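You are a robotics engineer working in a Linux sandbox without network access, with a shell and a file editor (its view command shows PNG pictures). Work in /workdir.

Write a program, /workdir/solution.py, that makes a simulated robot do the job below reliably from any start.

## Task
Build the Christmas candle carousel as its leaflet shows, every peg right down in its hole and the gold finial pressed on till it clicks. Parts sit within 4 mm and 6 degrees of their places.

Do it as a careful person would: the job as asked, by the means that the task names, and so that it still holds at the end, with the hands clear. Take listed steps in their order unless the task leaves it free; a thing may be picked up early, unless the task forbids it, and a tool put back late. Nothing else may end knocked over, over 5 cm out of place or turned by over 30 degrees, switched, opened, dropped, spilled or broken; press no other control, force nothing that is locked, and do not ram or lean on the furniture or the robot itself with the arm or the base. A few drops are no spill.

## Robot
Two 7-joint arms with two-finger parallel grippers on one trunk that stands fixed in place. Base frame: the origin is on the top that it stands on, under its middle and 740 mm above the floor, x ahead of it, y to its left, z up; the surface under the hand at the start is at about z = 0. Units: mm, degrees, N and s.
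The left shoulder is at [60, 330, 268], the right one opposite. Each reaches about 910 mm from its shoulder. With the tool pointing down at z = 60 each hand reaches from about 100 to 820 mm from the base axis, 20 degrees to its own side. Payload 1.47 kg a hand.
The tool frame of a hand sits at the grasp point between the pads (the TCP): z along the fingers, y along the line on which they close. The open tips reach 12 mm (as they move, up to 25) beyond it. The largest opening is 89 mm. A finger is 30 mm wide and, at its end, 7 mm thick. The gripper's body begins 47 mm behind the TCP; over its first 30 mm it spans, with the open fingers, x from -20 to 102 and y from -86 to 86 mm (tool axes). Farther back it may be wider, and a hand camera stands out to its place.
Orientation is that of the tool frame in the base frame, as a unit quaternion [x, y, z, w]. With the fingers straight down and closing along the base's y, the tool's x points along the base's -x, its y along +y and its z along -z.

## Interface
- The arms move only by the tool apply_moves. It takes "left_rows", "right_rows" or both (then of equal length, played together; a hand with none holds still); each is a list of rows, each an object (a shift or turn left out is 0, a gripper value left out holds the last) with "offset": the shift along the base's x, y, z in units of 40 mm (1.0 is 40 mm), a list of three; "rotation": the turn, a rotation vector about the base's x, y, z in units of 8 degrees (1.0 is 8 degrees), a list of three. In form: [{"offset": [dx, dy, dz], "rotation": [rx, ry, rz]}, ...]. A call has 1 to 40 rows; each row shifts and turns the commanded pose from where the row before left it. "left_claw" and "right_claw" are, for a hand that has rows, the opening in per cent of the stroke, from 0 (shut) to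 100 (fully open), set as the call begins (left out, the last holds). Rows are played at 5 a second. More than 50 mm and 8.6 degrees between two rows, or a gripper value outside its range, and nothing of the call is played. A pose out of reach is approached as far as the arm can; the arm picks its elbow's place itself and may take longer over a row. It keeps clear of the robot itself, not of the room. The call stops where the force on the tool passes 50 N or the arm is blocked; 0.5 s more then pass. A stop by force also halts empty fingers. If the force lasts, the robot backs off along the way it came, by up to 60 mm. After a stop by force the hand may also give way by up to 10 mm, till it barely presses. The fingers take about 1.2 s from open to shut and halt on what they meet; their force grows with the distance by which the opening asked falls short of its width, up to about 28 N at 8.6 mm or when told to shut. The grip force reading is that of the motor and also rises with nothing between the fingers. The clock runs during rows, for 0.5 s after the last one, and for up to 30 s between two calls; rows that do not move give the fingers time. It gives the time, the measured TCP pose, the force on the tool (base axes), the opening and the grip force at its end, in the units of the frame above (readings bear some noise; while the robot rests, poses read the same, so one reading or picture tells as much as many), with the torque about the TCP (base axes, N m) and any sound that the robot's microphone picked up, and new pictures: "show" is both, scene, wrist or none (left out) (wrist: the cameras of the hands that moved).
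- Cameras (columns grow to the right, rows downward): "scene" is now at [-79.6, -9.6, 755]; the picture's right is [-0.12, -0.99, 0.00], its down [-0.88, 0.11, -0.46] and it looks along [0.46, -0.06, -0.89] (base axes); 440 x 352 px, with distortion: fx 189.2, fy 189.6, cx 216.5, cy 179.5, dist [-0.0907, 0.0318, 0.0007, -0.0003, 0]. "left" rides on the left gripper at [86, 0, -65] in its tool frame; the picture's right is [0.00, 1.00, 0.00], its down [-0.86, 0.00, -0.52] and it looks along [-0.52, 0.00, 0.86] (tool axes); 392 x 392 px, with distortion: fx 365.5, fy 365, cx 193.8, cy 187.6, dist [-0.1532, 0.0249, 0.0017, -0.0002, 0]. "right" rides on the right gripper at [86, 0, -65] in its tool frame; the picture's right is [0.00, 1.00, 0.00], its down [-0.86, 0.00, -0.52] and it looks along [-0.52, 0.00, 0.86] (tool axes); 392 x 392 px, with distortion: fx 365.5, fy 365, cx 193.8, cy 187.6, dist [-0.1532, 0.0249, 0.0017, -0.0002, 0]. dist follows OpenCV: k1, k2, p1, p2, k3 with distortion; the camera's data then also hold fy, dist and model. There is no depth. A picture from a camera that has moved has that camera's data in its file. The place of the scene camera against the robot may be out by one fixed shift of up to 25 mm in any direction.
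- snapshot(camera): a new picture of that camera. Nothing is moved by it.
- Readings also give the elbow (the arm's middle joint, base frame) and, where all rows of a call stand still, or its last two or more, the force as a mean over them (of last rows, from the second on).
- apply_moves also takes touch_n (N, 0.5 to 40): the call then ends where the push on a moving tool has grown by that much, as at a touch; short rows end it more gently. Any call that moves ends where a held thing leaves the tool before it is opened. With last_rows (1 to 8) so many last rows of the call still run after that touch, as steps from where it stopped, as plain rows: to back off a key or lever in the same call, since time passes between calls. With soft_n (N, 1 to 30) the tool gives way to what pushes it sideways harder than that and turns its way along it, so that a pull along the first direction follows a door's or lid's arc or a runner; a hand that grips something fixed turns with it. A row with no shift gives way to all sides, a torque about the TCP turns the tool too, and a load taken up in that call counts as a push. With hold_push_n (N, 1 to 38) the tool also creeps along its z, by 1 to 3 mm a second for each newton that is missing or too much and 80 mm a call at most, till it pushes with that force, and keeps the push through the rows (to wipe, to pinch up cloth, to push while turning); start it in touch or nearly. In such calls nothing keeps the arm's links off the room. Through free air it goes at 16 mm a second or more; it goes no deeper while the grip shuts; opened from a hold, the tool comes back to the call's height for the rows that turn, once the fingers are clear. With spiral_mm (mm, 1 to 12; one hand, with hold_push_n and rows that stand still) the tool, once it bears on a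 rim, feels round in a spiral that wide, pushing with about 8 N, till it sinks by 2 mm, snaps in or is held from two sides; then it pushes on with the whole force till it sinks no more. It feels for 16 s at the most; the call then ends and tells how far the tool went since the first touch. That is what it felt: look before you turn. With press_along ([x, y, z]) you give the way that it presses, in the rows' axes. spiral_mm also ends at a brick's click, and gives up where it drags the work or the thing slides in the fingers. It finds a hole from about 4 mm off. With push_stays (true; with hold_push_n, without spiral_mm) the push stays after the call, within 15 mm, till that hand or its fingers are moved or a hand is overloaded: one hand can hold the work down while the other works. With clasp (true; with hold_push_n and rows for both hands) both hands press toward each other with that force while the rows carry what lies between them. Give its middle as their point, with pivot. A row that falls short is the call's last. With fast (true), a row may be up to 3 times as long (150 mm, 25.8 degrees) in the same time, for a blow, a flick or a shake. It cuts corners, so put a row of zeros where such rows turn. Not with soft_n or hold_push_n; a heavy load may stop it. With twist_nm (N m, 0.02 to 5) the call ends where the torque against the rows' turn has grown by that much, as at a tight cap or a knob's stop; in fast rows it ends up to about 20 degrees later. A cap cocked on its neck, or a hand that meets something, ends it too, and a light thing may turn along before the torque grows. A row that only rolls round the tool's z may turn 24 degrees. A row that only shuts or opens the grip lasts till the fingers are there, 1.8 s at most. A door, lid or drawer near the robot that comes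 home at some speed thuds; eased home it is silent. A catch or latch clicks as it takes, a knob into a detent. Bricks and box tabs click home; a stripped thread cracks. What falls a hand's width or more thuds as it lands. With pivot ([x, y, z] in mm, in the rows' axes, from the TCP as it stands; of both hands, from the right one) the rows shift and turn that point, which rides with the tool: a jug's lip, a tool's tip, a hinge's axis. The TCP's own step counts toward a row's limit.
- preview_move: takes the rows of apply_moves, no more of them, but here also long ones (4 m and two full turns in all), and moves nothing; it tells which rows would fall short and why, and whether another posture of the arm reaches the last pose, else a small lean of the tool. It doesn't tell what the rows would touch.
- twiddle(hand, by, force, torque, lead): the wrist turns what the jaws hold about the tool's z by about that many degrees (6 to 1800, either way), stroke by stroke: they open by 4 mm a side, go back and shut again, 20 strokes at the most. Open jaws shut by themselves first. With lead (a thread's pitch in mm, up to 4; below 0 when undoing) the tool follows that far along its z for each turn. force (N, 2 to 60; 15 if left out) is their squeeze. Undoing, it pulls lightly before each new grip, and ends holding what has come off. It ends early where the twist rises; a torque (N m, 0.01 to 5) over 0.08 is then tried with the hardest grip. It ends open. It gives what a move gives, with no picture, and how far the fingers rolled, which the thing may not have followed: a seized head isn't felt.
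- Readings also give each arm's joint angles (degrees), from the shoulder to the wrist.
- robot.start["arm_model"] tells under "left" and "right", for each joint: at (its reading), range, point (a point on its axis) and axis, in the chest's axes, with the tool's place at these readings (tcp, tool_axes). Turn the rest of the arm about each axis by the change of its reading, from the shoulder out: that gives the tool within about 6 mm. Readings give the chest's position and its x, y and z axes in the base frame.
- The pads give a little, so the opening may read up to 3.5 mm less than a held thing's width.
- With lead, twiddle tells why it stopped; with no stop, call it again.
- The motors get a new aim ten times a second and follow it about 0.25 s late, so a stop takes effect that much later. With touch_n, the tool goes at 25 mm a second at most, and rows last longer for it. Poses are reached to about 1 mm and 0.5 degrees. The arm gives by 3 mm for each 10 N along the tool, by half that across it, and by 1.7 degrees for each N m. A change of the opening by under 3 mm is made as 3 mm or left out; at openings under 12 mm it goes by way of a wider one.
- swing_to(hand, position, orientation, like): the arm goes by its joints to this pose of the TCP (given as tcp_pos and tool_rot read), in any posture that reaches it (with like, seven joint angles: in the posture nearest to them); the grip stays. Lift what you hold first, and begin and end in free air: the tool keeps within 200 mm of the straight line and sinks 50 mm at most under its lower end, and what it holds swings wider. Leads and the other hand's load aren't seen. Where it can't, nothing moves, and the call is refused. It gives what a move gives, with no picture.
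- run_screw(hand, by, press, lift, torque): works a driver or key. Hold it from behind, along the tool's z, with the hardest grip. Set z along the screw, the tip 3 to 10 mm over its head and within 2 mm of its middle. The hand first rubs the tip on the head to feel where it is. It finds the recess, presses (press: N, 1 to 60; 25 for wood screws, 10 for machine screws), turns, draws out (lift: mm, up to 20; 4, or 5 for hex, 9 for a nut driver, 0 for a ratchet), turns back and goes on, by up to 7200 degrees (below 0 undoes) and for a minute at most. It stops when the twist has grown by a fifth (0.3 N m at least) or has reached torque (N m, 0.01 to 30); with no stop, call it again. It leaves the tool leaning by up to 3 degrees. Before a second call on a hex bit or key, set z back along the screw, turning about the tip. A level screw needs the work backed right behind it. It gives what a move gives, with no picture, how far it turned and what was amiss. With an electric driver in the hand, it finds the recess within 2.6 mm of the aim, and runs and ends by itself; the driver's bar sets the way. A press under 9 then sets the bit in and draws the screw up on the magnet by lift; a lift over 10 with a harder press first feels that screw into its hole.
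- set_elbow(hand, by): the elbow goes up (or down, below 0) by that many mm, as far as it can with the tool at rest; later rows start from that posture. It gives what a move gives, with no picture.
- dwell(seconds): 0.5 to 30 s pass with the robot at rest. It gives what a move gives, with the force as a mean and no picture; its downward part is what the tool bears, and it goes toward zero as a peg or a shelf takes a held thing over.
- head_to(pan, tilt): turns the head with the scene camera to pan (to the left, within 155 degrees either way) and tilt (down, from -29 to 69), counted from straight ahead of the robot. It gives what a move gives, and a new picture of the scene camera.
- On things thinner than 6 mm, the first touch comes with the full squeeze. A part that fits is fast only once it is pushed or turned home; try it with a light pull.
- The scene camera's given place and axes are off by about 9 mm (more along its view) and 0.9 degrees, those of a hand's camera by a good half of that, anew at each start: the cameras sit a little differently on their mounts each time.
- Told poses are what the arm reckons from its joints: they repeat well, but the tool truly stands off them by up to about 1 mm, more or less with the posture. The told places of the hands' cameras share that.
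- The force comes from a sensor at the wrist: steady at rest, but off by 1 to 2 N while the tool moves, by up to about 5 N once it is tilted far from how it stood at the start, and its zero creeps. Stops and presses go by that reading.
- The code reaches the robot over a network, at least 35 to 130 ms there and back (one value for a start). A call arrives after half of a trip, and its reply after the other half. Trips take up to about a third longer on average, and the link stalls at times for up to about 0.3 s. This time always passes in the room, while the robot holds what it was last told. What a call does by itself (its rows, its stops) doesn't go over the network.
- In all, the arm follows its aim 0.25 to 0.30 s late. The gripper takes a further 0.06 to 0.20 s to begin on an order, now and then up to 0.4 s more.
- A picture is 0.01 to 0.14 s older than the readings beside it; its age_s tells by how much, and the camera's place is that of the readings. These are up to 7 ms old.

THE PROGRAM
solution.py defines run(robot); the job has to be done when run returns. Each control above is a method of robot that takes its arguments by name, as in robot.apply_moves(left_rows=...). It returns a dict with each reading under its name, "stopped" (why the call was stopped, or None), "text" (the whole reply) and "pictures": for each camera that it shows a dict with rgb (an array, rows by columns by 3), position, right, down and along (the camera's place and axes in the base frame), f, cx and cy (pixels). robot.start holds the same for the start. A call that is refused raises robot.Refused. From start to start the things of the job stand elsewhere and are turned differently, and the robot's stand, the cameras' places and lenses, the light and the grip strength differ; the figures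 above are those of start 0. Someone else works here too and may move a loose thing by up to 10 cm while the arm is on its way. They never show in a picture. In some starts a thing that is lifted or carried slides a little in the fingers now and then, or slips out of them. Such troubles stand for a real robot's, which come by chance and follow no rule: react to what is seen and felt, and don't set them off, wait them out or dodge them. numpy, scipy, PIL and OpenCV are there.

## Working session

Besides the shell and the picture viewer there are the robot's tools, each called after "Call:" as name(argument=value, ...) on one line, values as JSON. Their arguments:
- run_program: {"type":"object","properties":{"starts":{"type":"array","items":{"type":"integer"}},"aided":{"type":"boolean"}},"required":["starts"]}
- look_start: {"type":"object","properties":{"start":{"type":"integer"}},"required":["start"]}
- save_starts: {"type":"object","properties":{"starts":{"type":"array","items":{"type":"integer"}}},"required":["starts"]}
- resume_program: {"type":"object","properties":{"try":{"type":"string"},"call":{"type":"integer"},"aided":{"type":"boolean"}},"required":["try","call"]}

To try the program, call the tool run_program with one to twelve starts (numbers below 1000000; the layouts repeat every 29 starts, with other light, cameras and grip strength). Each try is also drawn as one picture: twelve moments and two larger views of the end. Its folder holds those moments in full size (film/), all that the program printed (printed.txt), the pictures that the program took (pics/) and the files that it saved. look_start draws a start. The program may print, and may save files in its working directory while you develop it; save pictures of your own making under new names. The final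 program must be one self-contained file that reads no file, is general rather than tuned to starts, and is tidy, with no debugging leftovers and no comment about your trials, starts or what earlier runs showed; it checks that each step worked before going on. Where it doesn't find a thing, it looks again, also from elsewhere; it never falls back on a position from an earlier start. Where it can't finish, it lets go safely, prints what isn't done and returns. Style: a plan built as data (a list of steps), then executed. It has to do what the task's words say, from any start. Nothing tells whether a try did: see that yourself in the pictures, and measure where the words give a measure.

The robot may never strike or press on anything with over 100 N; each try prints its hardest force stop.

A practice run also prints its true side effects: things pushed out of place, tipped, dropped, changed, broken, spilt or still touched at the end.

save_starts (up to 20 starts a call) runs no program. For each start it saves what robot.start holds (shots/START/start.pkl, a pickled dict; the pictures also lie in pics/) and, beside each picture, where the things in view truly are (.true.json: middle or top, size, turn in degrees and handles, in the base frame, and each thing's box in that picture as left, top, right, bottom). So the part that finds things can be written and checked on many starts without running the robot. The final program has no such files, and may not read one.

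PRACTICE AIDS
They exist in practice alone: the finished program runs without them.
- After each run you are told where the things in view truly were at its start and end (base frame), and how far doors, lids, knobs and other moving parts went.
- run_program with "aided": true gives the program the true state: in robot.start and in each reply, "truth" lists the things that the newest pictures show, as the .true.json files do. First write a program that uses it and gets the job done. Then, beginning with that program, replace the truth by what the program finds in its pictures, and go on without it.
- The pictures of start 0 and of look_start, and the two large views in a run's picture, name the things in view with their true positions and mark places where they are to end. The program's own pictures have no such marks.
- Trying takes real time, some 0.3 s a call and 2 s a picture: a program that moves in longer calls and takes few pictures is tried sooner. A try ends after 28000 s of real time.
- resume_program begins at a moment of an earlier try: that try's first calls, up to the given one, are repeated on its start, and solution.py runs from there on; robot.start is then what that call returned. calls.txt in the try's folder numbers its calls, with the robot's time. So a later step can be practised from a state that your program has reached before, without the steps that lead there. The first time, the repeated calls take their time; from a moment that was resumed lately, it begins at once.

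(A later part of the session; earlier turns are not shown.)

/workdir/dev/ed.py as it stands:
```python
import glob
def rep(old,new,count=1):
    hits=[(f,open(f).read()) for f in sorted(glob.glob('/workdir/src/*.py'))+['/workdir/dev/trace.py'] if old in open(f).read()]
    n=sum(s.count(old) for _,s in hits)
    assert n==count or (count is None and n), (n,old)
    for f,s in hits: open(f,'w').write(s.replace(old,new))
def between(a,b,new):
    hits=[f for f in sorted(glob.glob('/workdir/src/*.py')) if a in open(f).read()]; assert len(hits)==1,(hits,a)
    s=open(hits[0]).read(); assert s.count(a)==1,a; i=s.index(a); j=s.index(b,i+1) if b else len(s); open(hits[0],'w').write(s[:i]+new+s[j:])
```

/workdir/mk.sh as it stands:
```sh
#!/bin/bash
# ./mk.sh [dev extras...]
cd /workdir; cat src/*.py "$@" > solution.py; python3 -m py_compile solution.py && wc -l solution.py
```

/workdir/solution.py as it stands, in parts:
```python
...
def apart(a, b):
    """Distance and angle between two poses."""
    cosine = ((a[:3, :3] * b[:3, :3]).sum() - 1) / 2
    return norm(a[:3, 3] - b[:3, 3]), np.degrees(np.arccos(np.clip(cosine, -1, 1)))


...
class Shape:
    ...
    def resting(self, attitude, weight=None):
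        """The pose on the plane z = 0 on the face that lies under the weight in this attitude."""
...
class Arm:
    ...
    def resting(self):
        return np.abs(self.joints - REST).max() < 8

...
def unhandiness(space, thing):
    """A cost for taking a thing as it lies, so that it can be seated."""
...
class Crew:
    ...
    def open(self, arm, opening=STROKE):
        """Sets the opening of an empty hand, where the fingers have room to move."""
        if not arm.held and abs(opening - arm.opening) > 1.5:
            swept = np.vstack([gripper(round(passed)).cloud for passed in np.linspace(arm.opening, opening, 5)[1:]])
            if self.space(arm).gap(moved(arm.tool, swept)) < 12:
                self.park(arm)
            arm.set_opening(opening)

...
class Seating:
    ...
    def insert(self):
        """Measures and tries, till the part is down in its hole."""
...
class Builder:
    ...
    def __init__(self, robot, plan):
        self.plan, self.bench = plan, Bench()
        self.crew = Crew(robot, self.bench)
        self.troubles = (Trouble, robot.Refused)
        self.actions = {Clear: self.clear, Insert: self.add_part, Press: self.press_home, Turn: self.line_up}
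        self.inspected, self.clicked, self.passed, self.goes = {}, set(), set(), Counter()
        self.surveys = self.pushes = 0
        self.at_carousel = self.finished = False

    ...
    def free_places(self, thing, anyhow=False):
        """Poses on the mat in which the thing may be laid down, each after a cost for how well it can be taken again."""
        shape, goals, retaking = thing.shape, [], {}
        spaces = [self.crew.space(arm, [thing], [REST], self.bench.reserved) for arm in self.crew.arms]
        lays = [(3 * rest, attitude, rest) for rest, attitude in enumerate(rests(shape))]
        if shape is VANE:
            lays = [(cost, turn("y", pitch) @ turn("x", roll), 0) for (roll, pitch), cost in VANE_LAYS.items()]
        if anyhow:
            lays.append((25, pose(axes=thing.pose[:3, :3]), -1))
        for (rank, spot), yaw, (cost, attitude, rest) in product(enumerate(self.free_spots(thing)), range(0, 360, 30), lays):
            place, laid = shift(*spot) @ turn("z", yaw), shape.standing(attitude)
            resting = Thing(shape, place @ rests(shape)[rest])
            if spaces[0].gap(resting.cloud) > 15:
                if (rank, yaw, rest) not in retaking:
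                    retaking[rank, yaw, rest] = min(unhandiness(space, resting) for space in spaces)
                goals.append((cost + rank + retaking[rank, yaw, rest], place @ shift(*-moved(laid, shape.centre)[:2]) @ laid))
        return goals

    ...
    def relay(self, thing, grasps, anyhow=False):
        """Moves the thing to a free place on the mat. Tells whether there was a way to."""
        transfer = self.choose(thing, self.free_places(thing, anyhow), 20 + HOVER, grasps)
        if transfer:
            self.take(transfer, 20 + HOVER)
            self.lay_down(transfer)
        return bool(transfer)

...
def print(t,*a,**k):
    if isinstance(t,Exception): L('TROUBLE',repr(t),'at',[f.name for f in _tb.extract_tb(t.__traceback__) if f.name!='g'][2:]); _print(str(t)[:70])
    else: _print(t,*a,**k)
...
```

```bash
cd /workdir && cat > tmp/p22.py <<'E'
import sys; sys.path.insert(0,'/workdir/dev')
from ed import *
rep('''                    retaking[rank, yaw, rest] = min(unhandiness(space, resting) for space in spaces)
''','''                    before = sum(np.less(apart(resting.pose, left), (80, 40)).all() for left in self.left_poses)
                    retaking[rank, yaw, rest] = 6 * before + min(unhandiness(space, resting) for space in spaces)
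''')
rep('''        """Moves the thing to a free place on the mat. Tells whether there was a way to."""
''','''        """Moves the thing to a free place on the mat, unlike those that it has left. Tells whether there was a way to."""
        self.left_poses.append(thing.pose)
''')
rep('''        self.inspected, self.clicked, self.passed, self.goes = {}, set(), set(), Counter()
''','''        self.inspected, self.left_poses, self.clicked, self.passed, self.goes = {}, [], set(), set(), Counter()
''')
E
python3 tmp/p22.py; ./mk.sh; python3 -m pyflakes solution.py 2>&1 | head -3; python3 - <<'E'
import ast,re,collections
s=open('/workdir/solution.py').read(); T=ast.parse(s)
words=collections.Counter(re.findall(r'[A-Za-z_][A-Za-z_0-9]*',re.sub(r'"""[\s\S]*?"""|#.*','',s)))
print('once:',sorted({n.name for n in ast.walk(T) if isinstance(n,(ast.FunctionDef,ast.ClassDef)) and words[n.name]<2}|{n.id for n in ast.walk(T) if isinstance(n,ast.Name) and isinstance(n.ctx,ast.Store) and words[n.id]<2}|{n.attr for n in ast.walk(T) if isinstance(n,ast.Attribute) and isinstance(n.ctx,ast.Store) and words[n.attr]<2}|{a.name for n in ast.walk(T) if isinstance(n,ast.ImportFrom) for a in n.names if words[a.name]<2}))
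for f in ast.walk(T):
    if isinstance(f,ast.FunctionDef):
        st={n.id for n in ast.walk(f) if isinstance(n,ast.Name) and isinstance(n.ctx,ast.Store)}|{a.arg for a in f.args.args}
        ld={n.id for n in ast.walk(f) if isinstance(n,ast.Name) and isinstance(n.ctx,ast.Load)}
        if st-ld-{'_','self'}: print(f.name,st-ld-{'_','self'})
L=[len(l) for l in s.split('\n')]; print(collections.Counter(x for x in L if x>120), len(s))
E
```

```text
2877 solution.py
python3.13: No module named pyflakes
once: ['run']
Counter({124: 12, 121: 10, 127: 7, 122: 6, 126: 5, 123: 4, 125: 3, 128: 2, 129: 2, 131: 1, 132: 1}) 144351
```

```bash
cd /workdir && cat src/30_vision.py src/35_finding.py
```

```text
# ---------------------------------------------------------------- pictures

OPPONENT = np.array([(0.3, 0.3, 0.3), (1.0, -1.0, 0.0), (0.0, 0.7, -0.7)], np.float32)


class Camera:
    """A pinhole camera at a told pose. The mount corrects that pose; the things in front ride with the hand."""

    def __init__(self, told, mount=np.eye(4), in_front=(), focal=365.0, size=(392, 392)):
        self.told, self.mount, self.in_front = told, mount, list(in_front)
        self.focal, self.size, self.middle = focal, np.array(size), np.array(size) / 2
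        self.valid = np.pad(np.ones(self.size[::-1] - 2, bool), 1)

    @property
    def pose(self):
        return self.told @ self.mount

    def pixels(self, points, frame=np.eye(4)):
        seen = moved(inv(self.pose) @ frame, points)
        return seen[..., :2] / np.maximum(seen[..., 2:], 5) * self.focal + self.middle

    def point_at(self, pixels, heights):
        """Where the sight lines through pixels come to these heights."""
        camera = self.pose
        rays = (pixels - self.middle) / self.focal @ camera[:3, :2].T + camera[:3, 2]
        return camera[:3, 3] + rays * ((heights - camera[2, 3]) / np.minimum(rays[..., 2], -0.05))[..., None]

    def scale_at(self, point):
        """Pixels for each mm."""
        return self.focal / max(moved(inv(self.pose), point)[2], 40)

    def shows(self, points, things):
        """Which points lie in the picture and are hidden by none of the things."""
        camera = self.pose
        column, row = np.clip(self.pixels(points).round().astype(int), 0, self.size - 1).T
        shown = self.valid[row, column] & ((points - camera[:3, 3]) @ camera[:3, 2] > 30)
        rays = unit(points - camera[:3, 3])
        for thing in [*things, *self.in_front]:
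            towards = thing.centre - camera[:3, 3]
            near = np.flatnonzero(shown & (towards @ towards - (rays @ towards) ** 2 < thing.shape.radius ** 2))
            if len(near):
                inside = inv(thing.pose)
                eye, ends = moved(inside, camera[:3, 3]), moved(inside, points[near])
                for solid in thing.shape.solids:
                    shown[near[solid.crossed(eye, ends)]] = False
        return shown

    def silhouettes(self, shape, frame):
        """For each solid, which of its points make its outline, and their pixels."""
        found = []
        for flat in np.split(self.pixels(shape.points, frame), shape.splits):
            corners = cv2.convexHull(flat.astype(np.float32), returnPoints=False)[:, 0]
            found.append((corners, flat[corners]))
        return found


class View(Camera):
    """A picture, straightened to that of a pinhole camera."""

    def __init__(self, picture, mount, in_front=(), tint=None):
        rgb = np.asarray(picture["rgb"], np.float32)
        axes = Rotation.from_matrix(np.array([picture[key] for key in ("right", "down", "along")]).T).as_matrix()
        super().__init__(pose(picture["position"], axes), mount, in_front, picture["f"], np.add(rgb.shape[1::-1], 48))
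        lens = np.array([(self.focal, 0, picture["cx"]), (0, picture.get("fy", self.focal), picture["cy"]), (0, 0, 1)])
        pinhole = np.array([(self.focal, 0, self.middle[0]), (0, self.focal, self.middle[1]), (0, 0, 1)])
        columns, rows = cv2.initUndistortRectifyMap(
            lens, np.array(picture.get("dist", np.zeros(5)), float), None, pinhole, self.size, cv2.CV_32FC1)
        self.image = cv2.remap(rgb, columns, rows, cv2.INTER_CUBIC, borderMode=cv2.BORDER_REPLICATE)
        self.valid &= (columns > 3) & (columns < rgb.shape[1] - 4) & (rows > 3) & (rows < rgb.shape[0] - 4)
        self.tint, self.colours = mat_tint(self) if tint is None else tint, {}


def sampled(image, pixels):
    pixels = np.float32(pixels)
    return cv2.remap(image, pixels[..., 0], pixels[..., 1], cv2.INTER_LINEAR, borderMode=cv2.BORDER_REPLICATE)


def outward(loop):
    """The outward normals of a closed line's sides."""
    sides = np.roll(loop, -1, axis=0) - loop
    normals = unit(sides[:, ::-1] * (1, -1))
    return normals * np.sign((normals * (loop - loop.mean(0))).sum())


def along_loop(view, frame, loop, spacing):
    """Points of a closed line at even steps in the picture, and its outward normals there."""
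    flat = view.pixels(loop, frame)
    lengths = norm(np.roll(flat, -1, axis=0) - flat, axis=1) + 1e-9
    starts = np.r_[0, np.cumsum(lengths)]
    count = int(np.clip(starts[-1] / spacing, 8, 160))
    at = (np.arange(count) + 0.5) * starts[-1] / count
    side = np.searchsorted(starts, at) - 1
    share = ((at - starts[side]) / lengths[side])[:, None]
    return moved(frame, loop[side] * (1 - share) + np.roll(loop, -1, axis=0)[side] * share), outward(flat)[side]


def outline(view, shape, frame, others):
    """Where the picture should show edges of the thing: points in space and normals in the picture."""
    points, normals = [], []
    eye = moved(inv(frame), view.pose[:3, 3])
    for mark in shape.marks:
        if (eye[2] - mark.level) * mark.facing > 0.2 * norm(eye):
            at, away = along_loop(view, frame, prism(mark.flat, mark.level), 1.5 if mark.hole else 3.0)
            points.append(at)
            normals.append(-away if mark.hole else away)
    marked = cKDTree(view.pixels(np.vstack(points))) if points else None
    silhouettes = view.silhouettes(shape, frame)
    sides = [(outward(flat), flat) for _, flat in silhouettes]
    for solid, (corners, _) in zip(shape.solids, silhouettes):
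        at, away = along_loop(view, frame, solid.points[corners], 2.5)
        flat = view.pixels(at)
        keep = marked.query(flat)[0] > 4 if marked else np.ones(len(at), bool)
        for neighbour, (facing, corner) in zip(shape.solids, sides):
            if neighbour is not solid and neighbour.colour == solid.colour:
                keep &= ((flat + away) @ facing.T - (facing * corner).sum(1)).max(1) > 0.5
        points.append(at[keep])
        normals.append(away[keep])
    points, normals = np.vstack(points), np.vstack(normals)
    keep = view.shows(points, [Thing(shape, frame), *others])
    return points[keep], normals[keep]


class Trace:
    """A thing's outline in a camera, and by how many pixels it moves as the thing moves about the hinge."""

    def __init__(self, camera, thing, others, hinge):
        points, self.normals = outline(camera, thing.shape, thing.pose, others)
        seen = moved(inv(camera.pose), points)
        pull = np.c_[self.normals, -(self.normals * seen[:, :2]).sum(1) / seen[:, 2]] * camera.focal / seen[:, 2:]
        pull = pull @ camera.pose[:3, :3].T @ hinge[:3, :3]
        self.pixels, self.count = camera.pixels(points), len(points)
        self.slope = np.c_[pull, np.radians(np.cross(moved(inv(hinge), points), pull)), np.ones(self.count)]
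        self.slack = 0.7 + 0.25 * camera.focal / seen[:, 2]
        self.weight = 60 / max(self.count, 60)

    @property
    def information(self):
        return (self.slope.T * self.weight / self.slack ** 2) @ self.slope


def doubt(traces):
    """The variance that a fit to all these traces would leave in the place and the lean of their thing."""
    variance = np.diag(inv(np.diag([0.1] * 6 + [10]) + sum(trace.information for trace in traces)))
    return variance @ (1, 1, 0.5, 0.1, 0.1, 0, 0)


class Edges(Trace):
    """The edges that a picture has across the outline, as far out as the thing's spread may carry it."""

    def __init__(self, view, thing, others, hinge, spread, least):
        super().__init__(view, thing, others, hinge)
        if self.count < 8:
            return
        self.reach = np.ceil(np.clip(2.2 * norm(self.slope[:, :6] * spread, axis=1).max(), least, 60))
        steps = np.arange(-self.reach - 1, self.reach + 1.1, 0.5)
        across = self.pixels[:, None] + self.normals[:, None] * steps[:, None]
        tangents = (self.normals[:, ::-1] * (1, -1))[:, None]
        before, middle, after = (sampled(view.image, across + k * tangents) @ OPPONENT.T for k in (-1, 0, 1))
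        mean = (before + middle + after) / 3
        step, sideways = norm(mean[:, 4:] - mean[:, :-4], axis=2), norm((after - before)[:, 2:-2], axis=2)
        peak = np.pad((step[:, 1:-1] > step[:, :-2]) & (step[:, 1:-1] >= step[:, 2:]), ((0, 0), (1, 1)))
        self.merit = peak * step ** 2 / (step ** 2 + sideways ** 2 + 5.0 ** 2)
        lower, higher = np.roll(step, 1, axis=1), np.roll(step, -1, axis=1)
        self.offset = steps[2:-2] + peak * 0.25 * (lower - higher) / np.minimum(lower - 2 * step + higher, -1e-6)

    def votes(self, changes, blur):
        """How much edge the outline would lie on after each of these small changes of the pose."""
        width = 2 * blur
        spread = cv2.GaussianBlur(np.float32(self.merit), (int(3 * width) * 2 + 1, 1), width) * 2.5 * width
        index = np.clip(np.round(2 * (changes @ self.slope[:, :6].T + self.reach)), 0, 4 * self.reach).astype(int)
        return np.minimum(spread, 1)[np.arange(self.count), index].sum(1) * self.weight

    def nearest(self, change, width):
        """For each point, the likeliest edge's offset and how well it agrees."""
        miss = (self.offset - (self.slope @ change)[:, None]) / (width * self.slack[:, None])
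        agreement = self.merit * np.exp(-0.5 * miss ** 2)
        best = np.arange(self.count), agreement.argmax(1)
        return self.offset[best], agreement[best]

    @property
    def support(self):
        """The share of the outline that lies on edges, give or take a pixel's slip."""
        offset, agreement = self.nearest(np.zeros(7), 1.5)
        weighted = self.slope[:, :3].T * agreement * self.weight
        slip = np.linalg.solve(weighted @ self.slope[:, :3] + 2 * np.eye(3), weighted @ offset)
        return self.nearest(np.r_[slip, np.zeros(4)], 1.0)[1].mean()


def correction(things, views, spread, others, hinge):
    """The common motion that lays the outlines of the things best on the pictures' edges.

    The spread tells how far they may shift along and turn about the axes of the hinge.
    """
    others = [other for other in others if other not in things]
    spread, total, result = np.array(spread, float), np.zeros(7), np.eye(4)
    stiffness = np.diag(1 / np.r_[spread, 0.3] ** 2)
    for share, width in ((1.0, 2.0), (0.0, 1.5), (0.0, 1.0)):
        pivot = hinge @ shift(*total[:3])
        group = [Thing(thing.shape, result @ thing.pose) for thing in things]
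        seen = [Edges(view, one, others + [rest for rest in group if rest is not one], pivot, share * spread, 4 * width)
                for view in views for one in group]
        seen = [edges for edges in seen if edges.count >= 8]
        if not seen:
            break
        change = np.r_[likeliest(seen, spread) if share else np.zeros(6), total[6]]
        total[6] = 0
        for _ in range(4):
            left, right = stiffness.copy(), -stiffness @ total
            for edges in seen:
                offset, agreement = edges.nearest(change, width)
                weighted = edges.slope.T * agreement * edges.weight / edges.slack ** 2
                left, right = left + weighted @ edges.slope, right + weighted @ offset
            change = np.linalg.solve(left, right)
        total += change
        result = pivot @ motion(change) @ inv(pivot) @ result
    return result


def likeliest(seen, spread):
    """The change within the spread that gathers the most votes, by sampling ever nearer to the best ones."""
    best, chance = np.zeros((1, 6)), np.random.default_rng(0)
    for scatter in (1.0, 0.4, 0.2):
        tries = np.vstack([best, chance.choice(best, 400) + chance.normal(size=(400, 6)) * spread * scatter])
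        votes = sum(edges.votes(tries, max(1.0, edges.reach * scatter / 10)) for edges in seen)
        best = tries[np.argsort(0.3 * ((tries / spread) ** 2).sum(1) - votes)[:8]]
    return best[0]


def fitted(thing, views, spread, others=(), hinge=None):
    return correction([thing], views, spread, others, pose(thing.centre) if hinge is None else hinge) @ thing.pose


def nearest_twin(shape, frame, reference):
    """Of the poses in which the shape looks the same, the one that is turned most like the reference."""
    relative = inv(frame) @ reference
    spin = bearing((relative[0, 0] + relative[1, 1], relative[1, 0] - relative[0, 1]))
    return frame @ turn("z", spin - wrap(spin, shape.period) if shape.period else spin)


def sighting(thing, view):
    """Where one view by itself shows the thing, however its camera sits on the mount; or None."""
    for spread in (7, 11, 15):
        guess = Thing(thing.shape, fitted(thing, [view], (spread, spread, 7, 1, 1, 1)))
        guess.pose = fitted(guess, [view], (2, 2, 2, 1, 1, 1))
        if likeness(guess, [view], [], 0.7) > GOOD:
            return guess.pose
    return None


def mount_from(sightings):
    """The camera mount by which the views' sightings of the base agree, and what they still miss by."""
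    marks, first = prism(np.vstack([PILLAR_HOLES, CANDLE_CUPS, [(0, 0)]]), 26), next(iter(sightings.values()))
    places = {view: moved(nearest_twin(BASE, at, first), marks) for view, at in sightings.items()}
    seen = [(view, view.pixels(points), view.shows(points, [])) for view, points in places.items()]
    level = shift(*first[:2, 3]) @ turn("z", bearing(first[:, 0]))
    prior = np.array([8, 8, 8, 1, 1, 1, 30, 30, 0.1, 0.1, 0.1, 10]) / 0.4

    def misses(unknown):
        mount, base = motion(unknown[:6]), nudged(level, unknown[6:])
        off = [(view.pixels(marks, view.pose @ inv(view.told @ mount) @ base) - pixels)[shown].ravel()
               for view, pixels, shown in seen]
        return np.concatenate(off + [unknown / prior])

    solved = least_squares(misses, np.zeros(12), loss="soft_l1")
    return motion(solved.x[:6]), np.median(np.abs(solved.fun))


# ---------------------------------------------------------------- finding things

# Ranges of log(red / green) and log(green / blue), counted from the mat's own.
COLOURS = {"walnut": ((0.2, 0.6), (-0.1, 0.22)), "wood": ((0.21, 0.5), (0.11, 0.55)),
           "pine": ((0.17, 0.38), (0.05, 0.3)), "red": ((0.6, 3.0), (-0.4, 0.4)),
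           "gold": ((0.12, 0.8), (0.36, 3.0)), "green": ((-3.0, -0.2), (0.12, 3.0)),
           "white": ((0.08, 0.3), (-0.08, 0.18)), "paper": ((0.07, 0.9), (-0.15, 0.5))}
LIKELY, SURE, GOOD = 0.38, 0.5, 0.62
RODS = (PILLAR, CANDLE, SPINDLE)


def chroma(view):
    logs = np.log(np.maximum(cv2.GaussianBlur(view.image, (0, 0), 0.8), 0) + 4)
    return logs[..., :2] - logs[..., 1:]


def mat_tint(view):
    """The commonest greenish colour of the picture."""
    colours = chroma(view)[view.valid]
    counts, reds, blues = np.histogram2d(*colours.T, bins=30, range=((-0.32, -0.02), (0.0, 0.3)))
    row, column = np.unravel_index(cv2.GaussianBlur(counts, (0, 0), 1).argmax(), counts.shape)
    return np.median(colours[norm(colours - (reds[row], blues[column]), axis=1) < 0.05], axis=0)


def coloured(view, colour):
    """From 0 to 1, how surely each pixel has the colour."""
    if colour not in view.colours:
        low, high = np.array(COLOURS[colour], np.float32).T
        relative = chroma(view) - view.tint
        inside = np.minimum(relative - low, high - relative).min(2)
        view.colours[colour] = np.float32(np.clip(0.5 + inside / 0.06, 0, 1) * (view.image.max(2) > 25))
    return view.colours[colour]


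def stencil(view, things, grown=0):
    mask = np.zeros(view.valid.shape, np.uint8)
    for thing in things:
        if moved(inv(view.pose), thing.centre)[2] > 30:
            for _, flat in view.silhouettes(thing.shape, thing.pose):
                cv2.fillConvexPoly(mask, flat.round().astype(np.int32), 1)
    return cv2.dilate(mask, np.ones((2 * grown + 1,) * 2)) > 0


def known_edges(view, things):
    """Where the picture has edges of these things."""
    mask = np.zeros(view.valid.shape, np.uint8)
    for thing in things:
        if moved(inv(view.pose), thing.centre)[2] > 30:
            points, normals = outline(view, thing.shape, thing.pose, [other for other in things if other is not thing])
            strokes = view.pixels(points)[:, None] + (normals[:, ::-1] * (1, -1))[:, None] * [[-2], [2]]
            cv2.polylines(mask, list(np.int32(strokes.round())), False, 1, 4)
    return mask > 0


def likeness(thing, views, others, trust=0.2):
    """From 0 to 1, how well the views bear out that the thing is at its pose.

    Its outline may lie on edges or on the border of its colour. Edges round a wrong colour count by the trust.
    """
    others = [other for other in others if other is not thing]
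    body = thing.shape.solids[0]
    core = moved(thing.pose, body.centre + np.vstack([(body.points - body.centre) * share for share in (0.4, 0.75)]))
    total = weight = 0.0
    for view in views:
        edges = Edges(view, thing, others, thing.pose, np.zeros(6), 5)
        if edges.count >= 8:
            member, shown = coloured(view, body.colour), core[view.shows(core, others)]
            colour = sampled(member, view.pixels(shown)[None]).mean() if len(shown) else 0.5
            inside, outside = sampled(member, [edges.pixels - 2 * edges.normals, edges.pixels + 2 * edges.normals])
            merit = max(edges.support * min(1.0, trust + 1.2 * colour), 0.8 * np.mean(inside * (1 - outside)))
            total, weight = total + edges.count * merit, weight + edges.count
    return total / max(weight, 20)


def levelled(thing):
    """The pose of a round thing that lies, with its y axis level and no part of it in the mat."""
    frame = thing.pose @ turn("z", bearing(thing.pose[2]))
    return shift(z=max(0, -moved(frame, thing.shape.points)[:, 2].min())) @ frame


@lru_cache(maxsize=None)
def rests(shape):
    """The ways in which a shape comes to lie on a level top, with its middle over the origin."""
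    if shape is VANE:
        found = [shape.resting(turn("x", roll), (42, 0, 7)) for roll in (-30, -85, 150)] + [shape.standing(np.eye(4))]
    elif not shape.period:
        found = [np.eye(4)] * (shape not in RODS) + [levelled(Thing(shape, shape.resting(turn("y", 90))))]
    else:
        found = [np.eye(4)]
    return [shift(*-moved(rest, shape.centre)[:2]) @ rest for rest in found]


def template(view, shape, frame, zoom, half):
    """A pattern that answers to the shape's edges in one layer and to its colour in the other."""
    middle = view.pixels(shape.centre, frame)
    mask = np.zeros((4 * half + 2,) * 2, np.uint8)
    for _, flat in view.silhouettes(shape, frame):
        cv2.fillConvexPoly(mask, np.int32(((flat - middle) * zoom + half + 0.25) * 32), 255, shift=4)
    mask = np.float32(cv2.resize(mask, None, fx=0.5, fy=0.5, interpolation=cv2.INTER_AREA)) / 255
    return np.dstack([mask / (np.hypot(*np.gradient(mask)).sum() + 1), 0.5 * mask / (mask.sum() + 1)])


def proposals(view, shape, height, allowed):
    """Resting poses at this height that match the allowed part of the picture, each with its merit."""
    member = coloured(view, shape.colour) * (allowed & view.valid)
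    size = shape.radius * view.scale_at(view.point_at(view.middle, height))
    zoom = min(1.0, 24 / size)
    small = cv2.warpAffine(cv2.GaussianBlur(np.dstack([member * view.image.max(2), member]), (0, 0), 0.9 / zoom),
                           np.array([(zoom, 0, 0), (0, zoom, 0)]), np.int32(view.size * zoom))
    down, right = np.gradient(small[..., 0])
    strength = np.hypot(down, right) + 6
    small[..., 0] = -np.gradient(down / strength, axis=0) - np.gradient(right / strength, axis=1)
    spots = np.argwhere(small[..., 1] > 0.5)[:, ::-1]
    cells, found = spots // 64 @ (1, 100), []
    for cell in np.unique(cells):
        group = spots[cells == cell]
        for rest in rests(shape) if len(group) > 5 else ():
            level = height + moved(rest, shape.centre)[2]
            place = view.point_at(group.mean(0) / zoom, level)
            half = int(min(1.3 * shape.radius * view.scale_at(place) * zoom, 70)) + 2
            low, high = group.min(0), group.max(0) + 2 * half + 1
            window = np.pad(small, ((half, half), (half, half), (0, 0)))[low[1]:high[1], low[0]:high[0]]
            for yaw in np.arange(0, max(shape.period if rest[2, 2] > 0.999 else 360, 1), 10):
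                attitude = turn("z", yaw) @ rest
                pattern = template(view, shape, shift(*place[:2], height) @ attitude, zoom, half)
                _, merit, _, at = cv2.minMaxLoc(cv2.matchTemplate(window, pattern, cv2.TM_CCORR))
                found.append((merit, shift(*view.point_at((low + at) / zoom, level)[:2], height) @ attitude))
    return found


def distinct(shape, ranked, count):
    """The best few poses that differ from each other, and no more than four at one place."""
    chosen = []
    for _, frame in sorted(ranked, key=lambda entry: -entry[0]):
        new = Thing(shape, frame)
        close = [old for old in chosen if norm(old.centre - new.centre) < 0.3 * shape.radius + 10]
        if len(close) < 4 and all(apart(nearest_twin(shape, frame, old.pose), old.pose)[1] > 15 for old in close):
            chosen.append(new)
            if len(chosen) == count:
                break
    return chosen


def overlapping(one, other):
    if norm(one.centre - other.centre) > one.shape.radius + other.shape.radius:
        return False
    points = moved(inv(other.pose), one.cloud[::3])
    depth = np.min([solid.depth_of(points) for solid in other.shape.solids], axis=0)
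    return (depth < (6 if one.shape is other.shape else -3)).mean() > 0.35


def candidates(shape, views, known, count, within, supports=()):
    """Fitted guesses at things of a shape that lie on the mat or on the supports, at places that pass the test."""
    ranked = []
    for view, support in product(views, [None, *supports]):
        below = [support, support.home] if support else []
        allowed = ~stencil(view, [thing for thing in known if thing not in below] + view.in_front, 2)
        if support:
            allowed &= stencil(view, [support], int(shape.radius * view.scale_at(support.centre)))
        for merit, frame in proposals(view, shape, support.deck if support else 0.0, allowed):
            centre = moved(frame, shape.centre)
            if merit > 0.4 and within(centre) and (not support or norm((support.cloud - centre)[:, :2], axis=1).min() < 15):
                ranked.append((merit, frame))
    things = distinct(shape, ranked, count)
    for thing in things:
        for share in (1.0, 1.0, 0.4):
            thing.pose = fitted(thing, views, share * looseness(thing, 2 + 0.05 * shape.radius), known)
    return things


def leaflet_guesses(views, known):
    """Fitted guesses at the leaflet, which is too big for one picture: its face is paper, and the ground round it isn't."""
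    face = [(106 * up, y, 290 * up) for up in (0.04, 0.15, 0.3, 0.45) for y in np.linspace(-200, 200, 11)]
    round_it = [(-12, y, 0) for y in np.linspace(-200, 200, 22)]
    round_it += [(106 * up, y, 290 * up) for up in np.linspace(0, 0.3, 5) for y in (-225, 225)]
    frames = [shift(x, y) @ turn("z", yaw) for x, y, yaw in product(range(400, 660, 10), range(-500, 600, 12), range(-8, 9, 4))]
    points, merits = np.array([moved(frame, face + round_it) for frame in frames]), 0
    for view in views:
        paper = (2 * coloured(view, "paper") - 1) * (view.valid & ~stencil(view, known + view.in_front, 2))
        merits += sampled(paper, view.pixels(points)) @ np.repeat((1, -1), (len(face), len(round_it)))
    guesses = [Thing(LEAFLET, frames[k]) for k in np.argsort(-merits)[:40:5]]
    for guess, share in product(guesses, (1.0, 1.0, 0.4)):
        guess.pose = fitted(guess, views, share * looseness(guess, 12), known)
    return guesses


def looseness(thing, sideways):
    """How far a loose thing may be from its pose: what stands on its foot neither tilts nor rises."""
    lean = 0.5 if thing.pose[2, 2] > 0.998 and thing.shape is not VANE else 6
    return np.array([sideways, sideways, min(lean, sideways), lean, lean, 5])


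def best_spin(thing, views, known):
    """The pose of a round or many-sided thing, turned so that its holes fit."""
    tries = [Thing(thing.shape, thing.pose @ turn("z", spin)) for spin in range(0, thing.shape.period, 12)]
    others = [other for other in known if other is not thing]
    for one in tries:
        one.pose = fitted(one, views, (1, 1, 0.3, 0.3, 0.3, 5), others, one.pose)
    return max(tries, key=lambda one: likeness(one, views, others)).pose


def slid_along(thing, views, others):
    """The thing's pose. A rod's is slid to where its ends fit best, which its long edges don't tell."""
    if thing.shape not in RODS:
        return thing.pose
    merits = {by: likeness(Thing(thing.shape, thing.pose @ shift(z=by)), views, others, 0.7) for by in range(-36, 37, 3)}
    return thing.pose @ shift(z=max(merits, key=lambda by: merits[by] - 0.012 * abs(by) ** 0.5))


def double(thing, found, views):
    """Whether the pictures of things already found account for the thing."""
    masks = [(stencil(view, [thing]) & view.valid, stencil(view, found, 1)) for view in views]
    return sum((new & old).sum() for new, old in masks) > 0.75 * sum(new.sum() for new, _ in masks)


def mirage(thing, views, known):
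    """Whether most of the thing's outline lies on edges that belong to the known things beside it."""
    near = [other for other in known if norm(other.cloud - thing.centre, axis=1).min() < thing.shape.radius + 20]
    borrowed = [known_edges(view, near)[tuple(np.int32(view.pixels(outline(view, thing.shape, thing.pose, known)[0])).T[::-1])]
                for view in views if view.shows(thing.cloud[::20], []).any()]
    return sum(one.sum() for one in borrowed) > 0.5 * sum(len(one) for one in borrowed)


def best_of(things, views, known, count):
    """The guesses that the views bear out best and that leave each other room. A guess's own merit is a handicap."""
    found = []
    for thing in things:
        thing.merit += likeness(thing, views, known)
    for thing in sorted(things, key=lambda one: -one.merit):
        if len(found) == count or thing.merit < LIKELY:
            break
        if any(overlapping(thing, old) for old in known + found) or double(thing, found, views) or mirage(thing, views, known):
            continue
        if thing.shape in (BASE, TURNTABLE, HUB):
            thing.pose = best_spin(thing, views, known)
        found.append(thing)
    return found


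def holder_with_contents(shape, views, known, within):
    """A holder and the things that stand in its holes. They tell which block it is and which way round it stands."""
    blocks = sorted(candidates(shape, views, known, 12, within), key=lambda one: -likeness(one, views, known))
    ways = []
    for place, half_turn in product(distinct(shape, [(-k, one.pose) for k, one in enumerate(blocks)], 4), (0, 180)):
        holder = Thing(shape, place.pose @ turn("z", half_turn))
        holder.pose = fitted(holder, views, (4, 4, 0.3, 0.3, 0.3, 1), known)
        things = [Thing(kind, holder.pose @ hole, holder)
                  for kind, (where, holes) in STORED.items() if where is shape for hole in holes]
        for thing in things:
            thing.pose = fitted(thing, views, (1.5, 1.5, 0.3, 1, 1, 3), known + [holder], thing.pose)
        things = [thing for thing in best_of(things, views, known + [holder], len(things)) if thing.merit > SURE]
        if things:
            holder.pose = shift(*np.median([(one.pose - in_its_hole(one))[:2, 3] for one in things], axis=0)) @ holder.pose
        holder.merit = likeness(holder, views, known + things)
        if holder.merit > LIKELY:
            ways.append([holder] + things)
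    return max(ways, key=lambda way: sum(thing.merit for thing in way), default=[])
```

```bash
cd /workdir && awk 'length>120{print FILENAME":"FNR":"$0}' src/*.py | sed 's/^src\///; s/_[a-z]*\.py//'
```

```text
20:171:     Solid("red", lathe((111, 6.5), (115.4, 8.7), (128.5, 8.7))), Solid("red", lathe((103, 7.5), (108.7, 8.8), (111, 6.5))),
20:182:    [Solid("wood", lathe((0, 3), (4.4, 5.9), (144.3, 5.9))), Solid("wood", lathe((144.3, 3.9), (175, 3.9), (178, 2.2)))])
20:199:    [Solid("paper", np.array([(x, y, z) for x, z in ((0, 0), (106, 290), (212, 0)) for y in (-210.0, 210.0)]))], step=10)
35:164:            if merit > 0.4 and within(centre) and (not support or norm((support.cloud - centre)[:, :2], axis=1).min() < 15):
35:174:    """Fitted guesses at the leaflet, which is too big for one picture: its face is paper, and the ground round it isn't."""
35:178:    frames = [shift(x, y) @ turn("z", yaw) for x, y, yaw in product(range(400, 660, 10), range(-500, 600, 12), range(-8, 9, 4))]
35:208:    merits = {by: likeness(Thing(thing.shape, thing.pose @ shift(z=by)), views, others, 0.7) for by in range(-36, 37, 3)}
35:221:    borrowed = [known_edges(view, near)[tuple(np.int32(view.pixels(outline(view, thing.shape, thing.pose, known)[0])).T[::-1])]
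35:234:        if any(overlapping(thing, old) for old in known + found) or double(thing, found, views) or mirage(thing, views, known):
35:255:            holder.pose = shift(*np.median([(one.pose - in_its_hole(one))[:2, 3] for one in things], axis=0)) @ holder.pose
37:50:        return np.array([np.where(self.open, cv2.GaussianBlur(cv2.dilate(edges, disc), (0, 0), blur), 62) for edges in self.edges])
37:53:        """Headings, rows and columns of the outlines, with the thing's middle at each centre and turned to these axes."""
37:57:        seen, facing = points[nearest] @ turned + np.float32(moved(inv(view.pose), centres))[:, None], normals[nearest] @ turned
37:60:        return np.round(np.arctan2(facing[..., 1], facing[..., 0]) * HEADINGS / 2 / np.pi).astype(int) % HEADINGS, row, column
37:71:    return lowest > -6 and (lowest < 8 or cKDTree(np.vstack([one.cloud for one in known])).query(thing.cloud)[0].min() < 10)
37:84:        merits = np.mean([one.merits(centres, axes, blur) for one in clues], axis=0) + np.minimum(0, lowest + blur) / 100
37:95:    things += [Thing(shape, one.pose @ shift(*shape.centre) @ turn("x", 180) @ shift(*-shape.centre)) for one in things[:4]]
40:35:    rest = min(rests(thing.shape), key=lambda one: norm(one[2, :3] - up) if thing.shape is VANE else abs(one[2, 2] - up[2]))
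40:129:        """Forgets a thing that has fallen, but for the place that it fell from. It is then looked for in odd places too."""
40:148:            tries = [(at_rest(thing, heights), [np.minimum(spread, (99, 99, 0.5, 1.5, 1.5, 99))]), (thing.pose, [spread])]
40:190:        guesses = tumbled(thing.shape, views, others, lambda at: norm(at - thing.centre, axis=-1) < thing.shape.radius + 15)
40:204:        parents, stores = self.built(*(step.parent for step in INSERTS if step.shape is shape)), self.of(*STORED.get(shape, ())[:1])
40:221:            guesses += self.nested(shape, views) + (tumbled(shape, views, self.things, self.on_mat) if dropped and views else [])
65:10:        self.things = things + [Thing(gripper(round(other.opening)), tool) for tool in other.chain.tool_at(other_postures)]
65:58:        return np.maximum(0, 540 - elbows) / 100 + ends + np.maximum(0, 35 - postures[:, 5]) / 25 + (postures[:, 2] / 90) ** 2
65:122:        return [(rise, posture, [tool] if rise else []) for rise, posture, tool in found if not rise or self.arm.reaches(tool)]
65:125:        """A way to the pose in one of the postures, as a list of poses to glide to and postures to swing to; or None."""
65:161:                ways.append((hand + min(10, self.arm_gaps(path[-1:], 40)[0]) + min(20, self.chain.slack(path[-1])), [tool]))
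70:11:SLANTED_GRIPS = {TREE: (18, 20.5), TOADSTOOL: (24, 28), PILLAR: (113,), CANDLE: (52,), SPINDLE: (134, 138), FINIAL: (17.5,)}
70:67:        corner = np.interp(lean, (0, 15, 30, 60, 90), (15, 10, 6, -1, -3.2)) + shallower, np.interp(lean, (90, 98), (3, 4.5))
70:75:        found = [grasp for x in (15, 9) for grasp in grasps_from_above(shift(x), 12, 1.5, range(-30, 31, 15), 3 - x / 5)]
70:93:    return [Grasp(turn("z", spin) @ grasp.frame, grasp.width, grasp.cost) for grasp in found for spin in range(0, 360, 15)]
70:109:    """The grasp with the pads' tips at this frame, if they bear on opposite points that lie well inside them; or None."""
70:125:    """Endless frames for the pads' tips, each with a cost: variations on the usual grasps, and others from all sides."""
70:134:            yield pose(point) @ axes @ shift(chance.uniform(-13, 13), 0, chance.uniform(3, 14)), 1 + min(abs(cant), 40) / 8
70:140:    for tips, cost in takewhile(lambda _: len(found) < 4000, islice(random_tips(thing, np.random.default_rng()), 250000)):
70:211:    return next((costs[k] for k in np.argsort(costs)[:4] if costs[k] < 10 and room_to_take(space, thing, choice[k], 50)), 10)
70:233:        costs.append(cost + 0.1 * (3 - (take[:3, :3] * leaves[:, :3, :3]).sum((1, 2))) + awkwardness(arm, leaves, grasp.width))
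75:78:        return self.view_from(arm, [camera_pose((x, y, 0), 530 + farther, heading + aside, pitch + flatter) @ inv(CAMERA)
75:163:            views += self.view_from(arm, [camera_pose((*place[:2], 20), distance, outward + side * aside, pitch) @ inv(CAMERA)
75:170:        arm, middle = self.nearer_arm(base.centre), np.mean([part.centre for part in (base, *self.bench.riders(base))], axis=0)
77:26:        for *place, heading, roll, end in product((340, 400), (-120, 0, 120), (330, 400), (0, 20), (35, 50, 65, 80), (0, 180)):
77:27:            tool = shift(*place) @ turn("z", -side * heading) @ turn("x", side * roll) @ turn("z", end) @ inv(self.giver.grip)
77:66:            if not self.crew.gauge(self.giver, [self.giver.look(), self.taker.look()]) or max(apart(before, self.vane.pose)) > 9:
78:55:        """Brings the part over its seat. Tells whether it sits in the hand as planned; a slide has to show in both cameras."""
80:8:VANE_LAYS = {(-28, 12): 0, (-15, 11): 0.3, (0, 8): 0.8, (20, 4): 2, (35, 1): 3, (-82, -6): 12, (-100, -6): 13, (150, 0): 16}
80:164:        """Poses on the mat in which the thing may be laid down, each after a cost for how well it can be taken again."""
80:172:        for (rank, spot), yaw, (cost, attitude, rest) in product(enumerate(self.free_spots(thing)), range(0, 360, 30), lays):
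80:179:                goals.append((cost + rank + retaking[rank, yaw, rest], place @ shift(*-moved(laid, shape.centre)[:2]) @ laid))
80:306:        """Moves the thing to a free place on the mat, unlike those that it has left. Tells whether there was a way to."""
80:326:        """Takes the thing to a free seat, and sets it in if it hasn't slid on the way. Tells whether there was a way."""
80:360:        transfers = [self.choose(handle, [(0, handle.pose)], 10, firm_grasps) for handle in self.bench.built(*step.handles)]
80:398:                    ways.append((awkwardness(arm, tool, opening) + apart(arm.tool, tool)[1] / 180 - gap / 2, space, tool))
```

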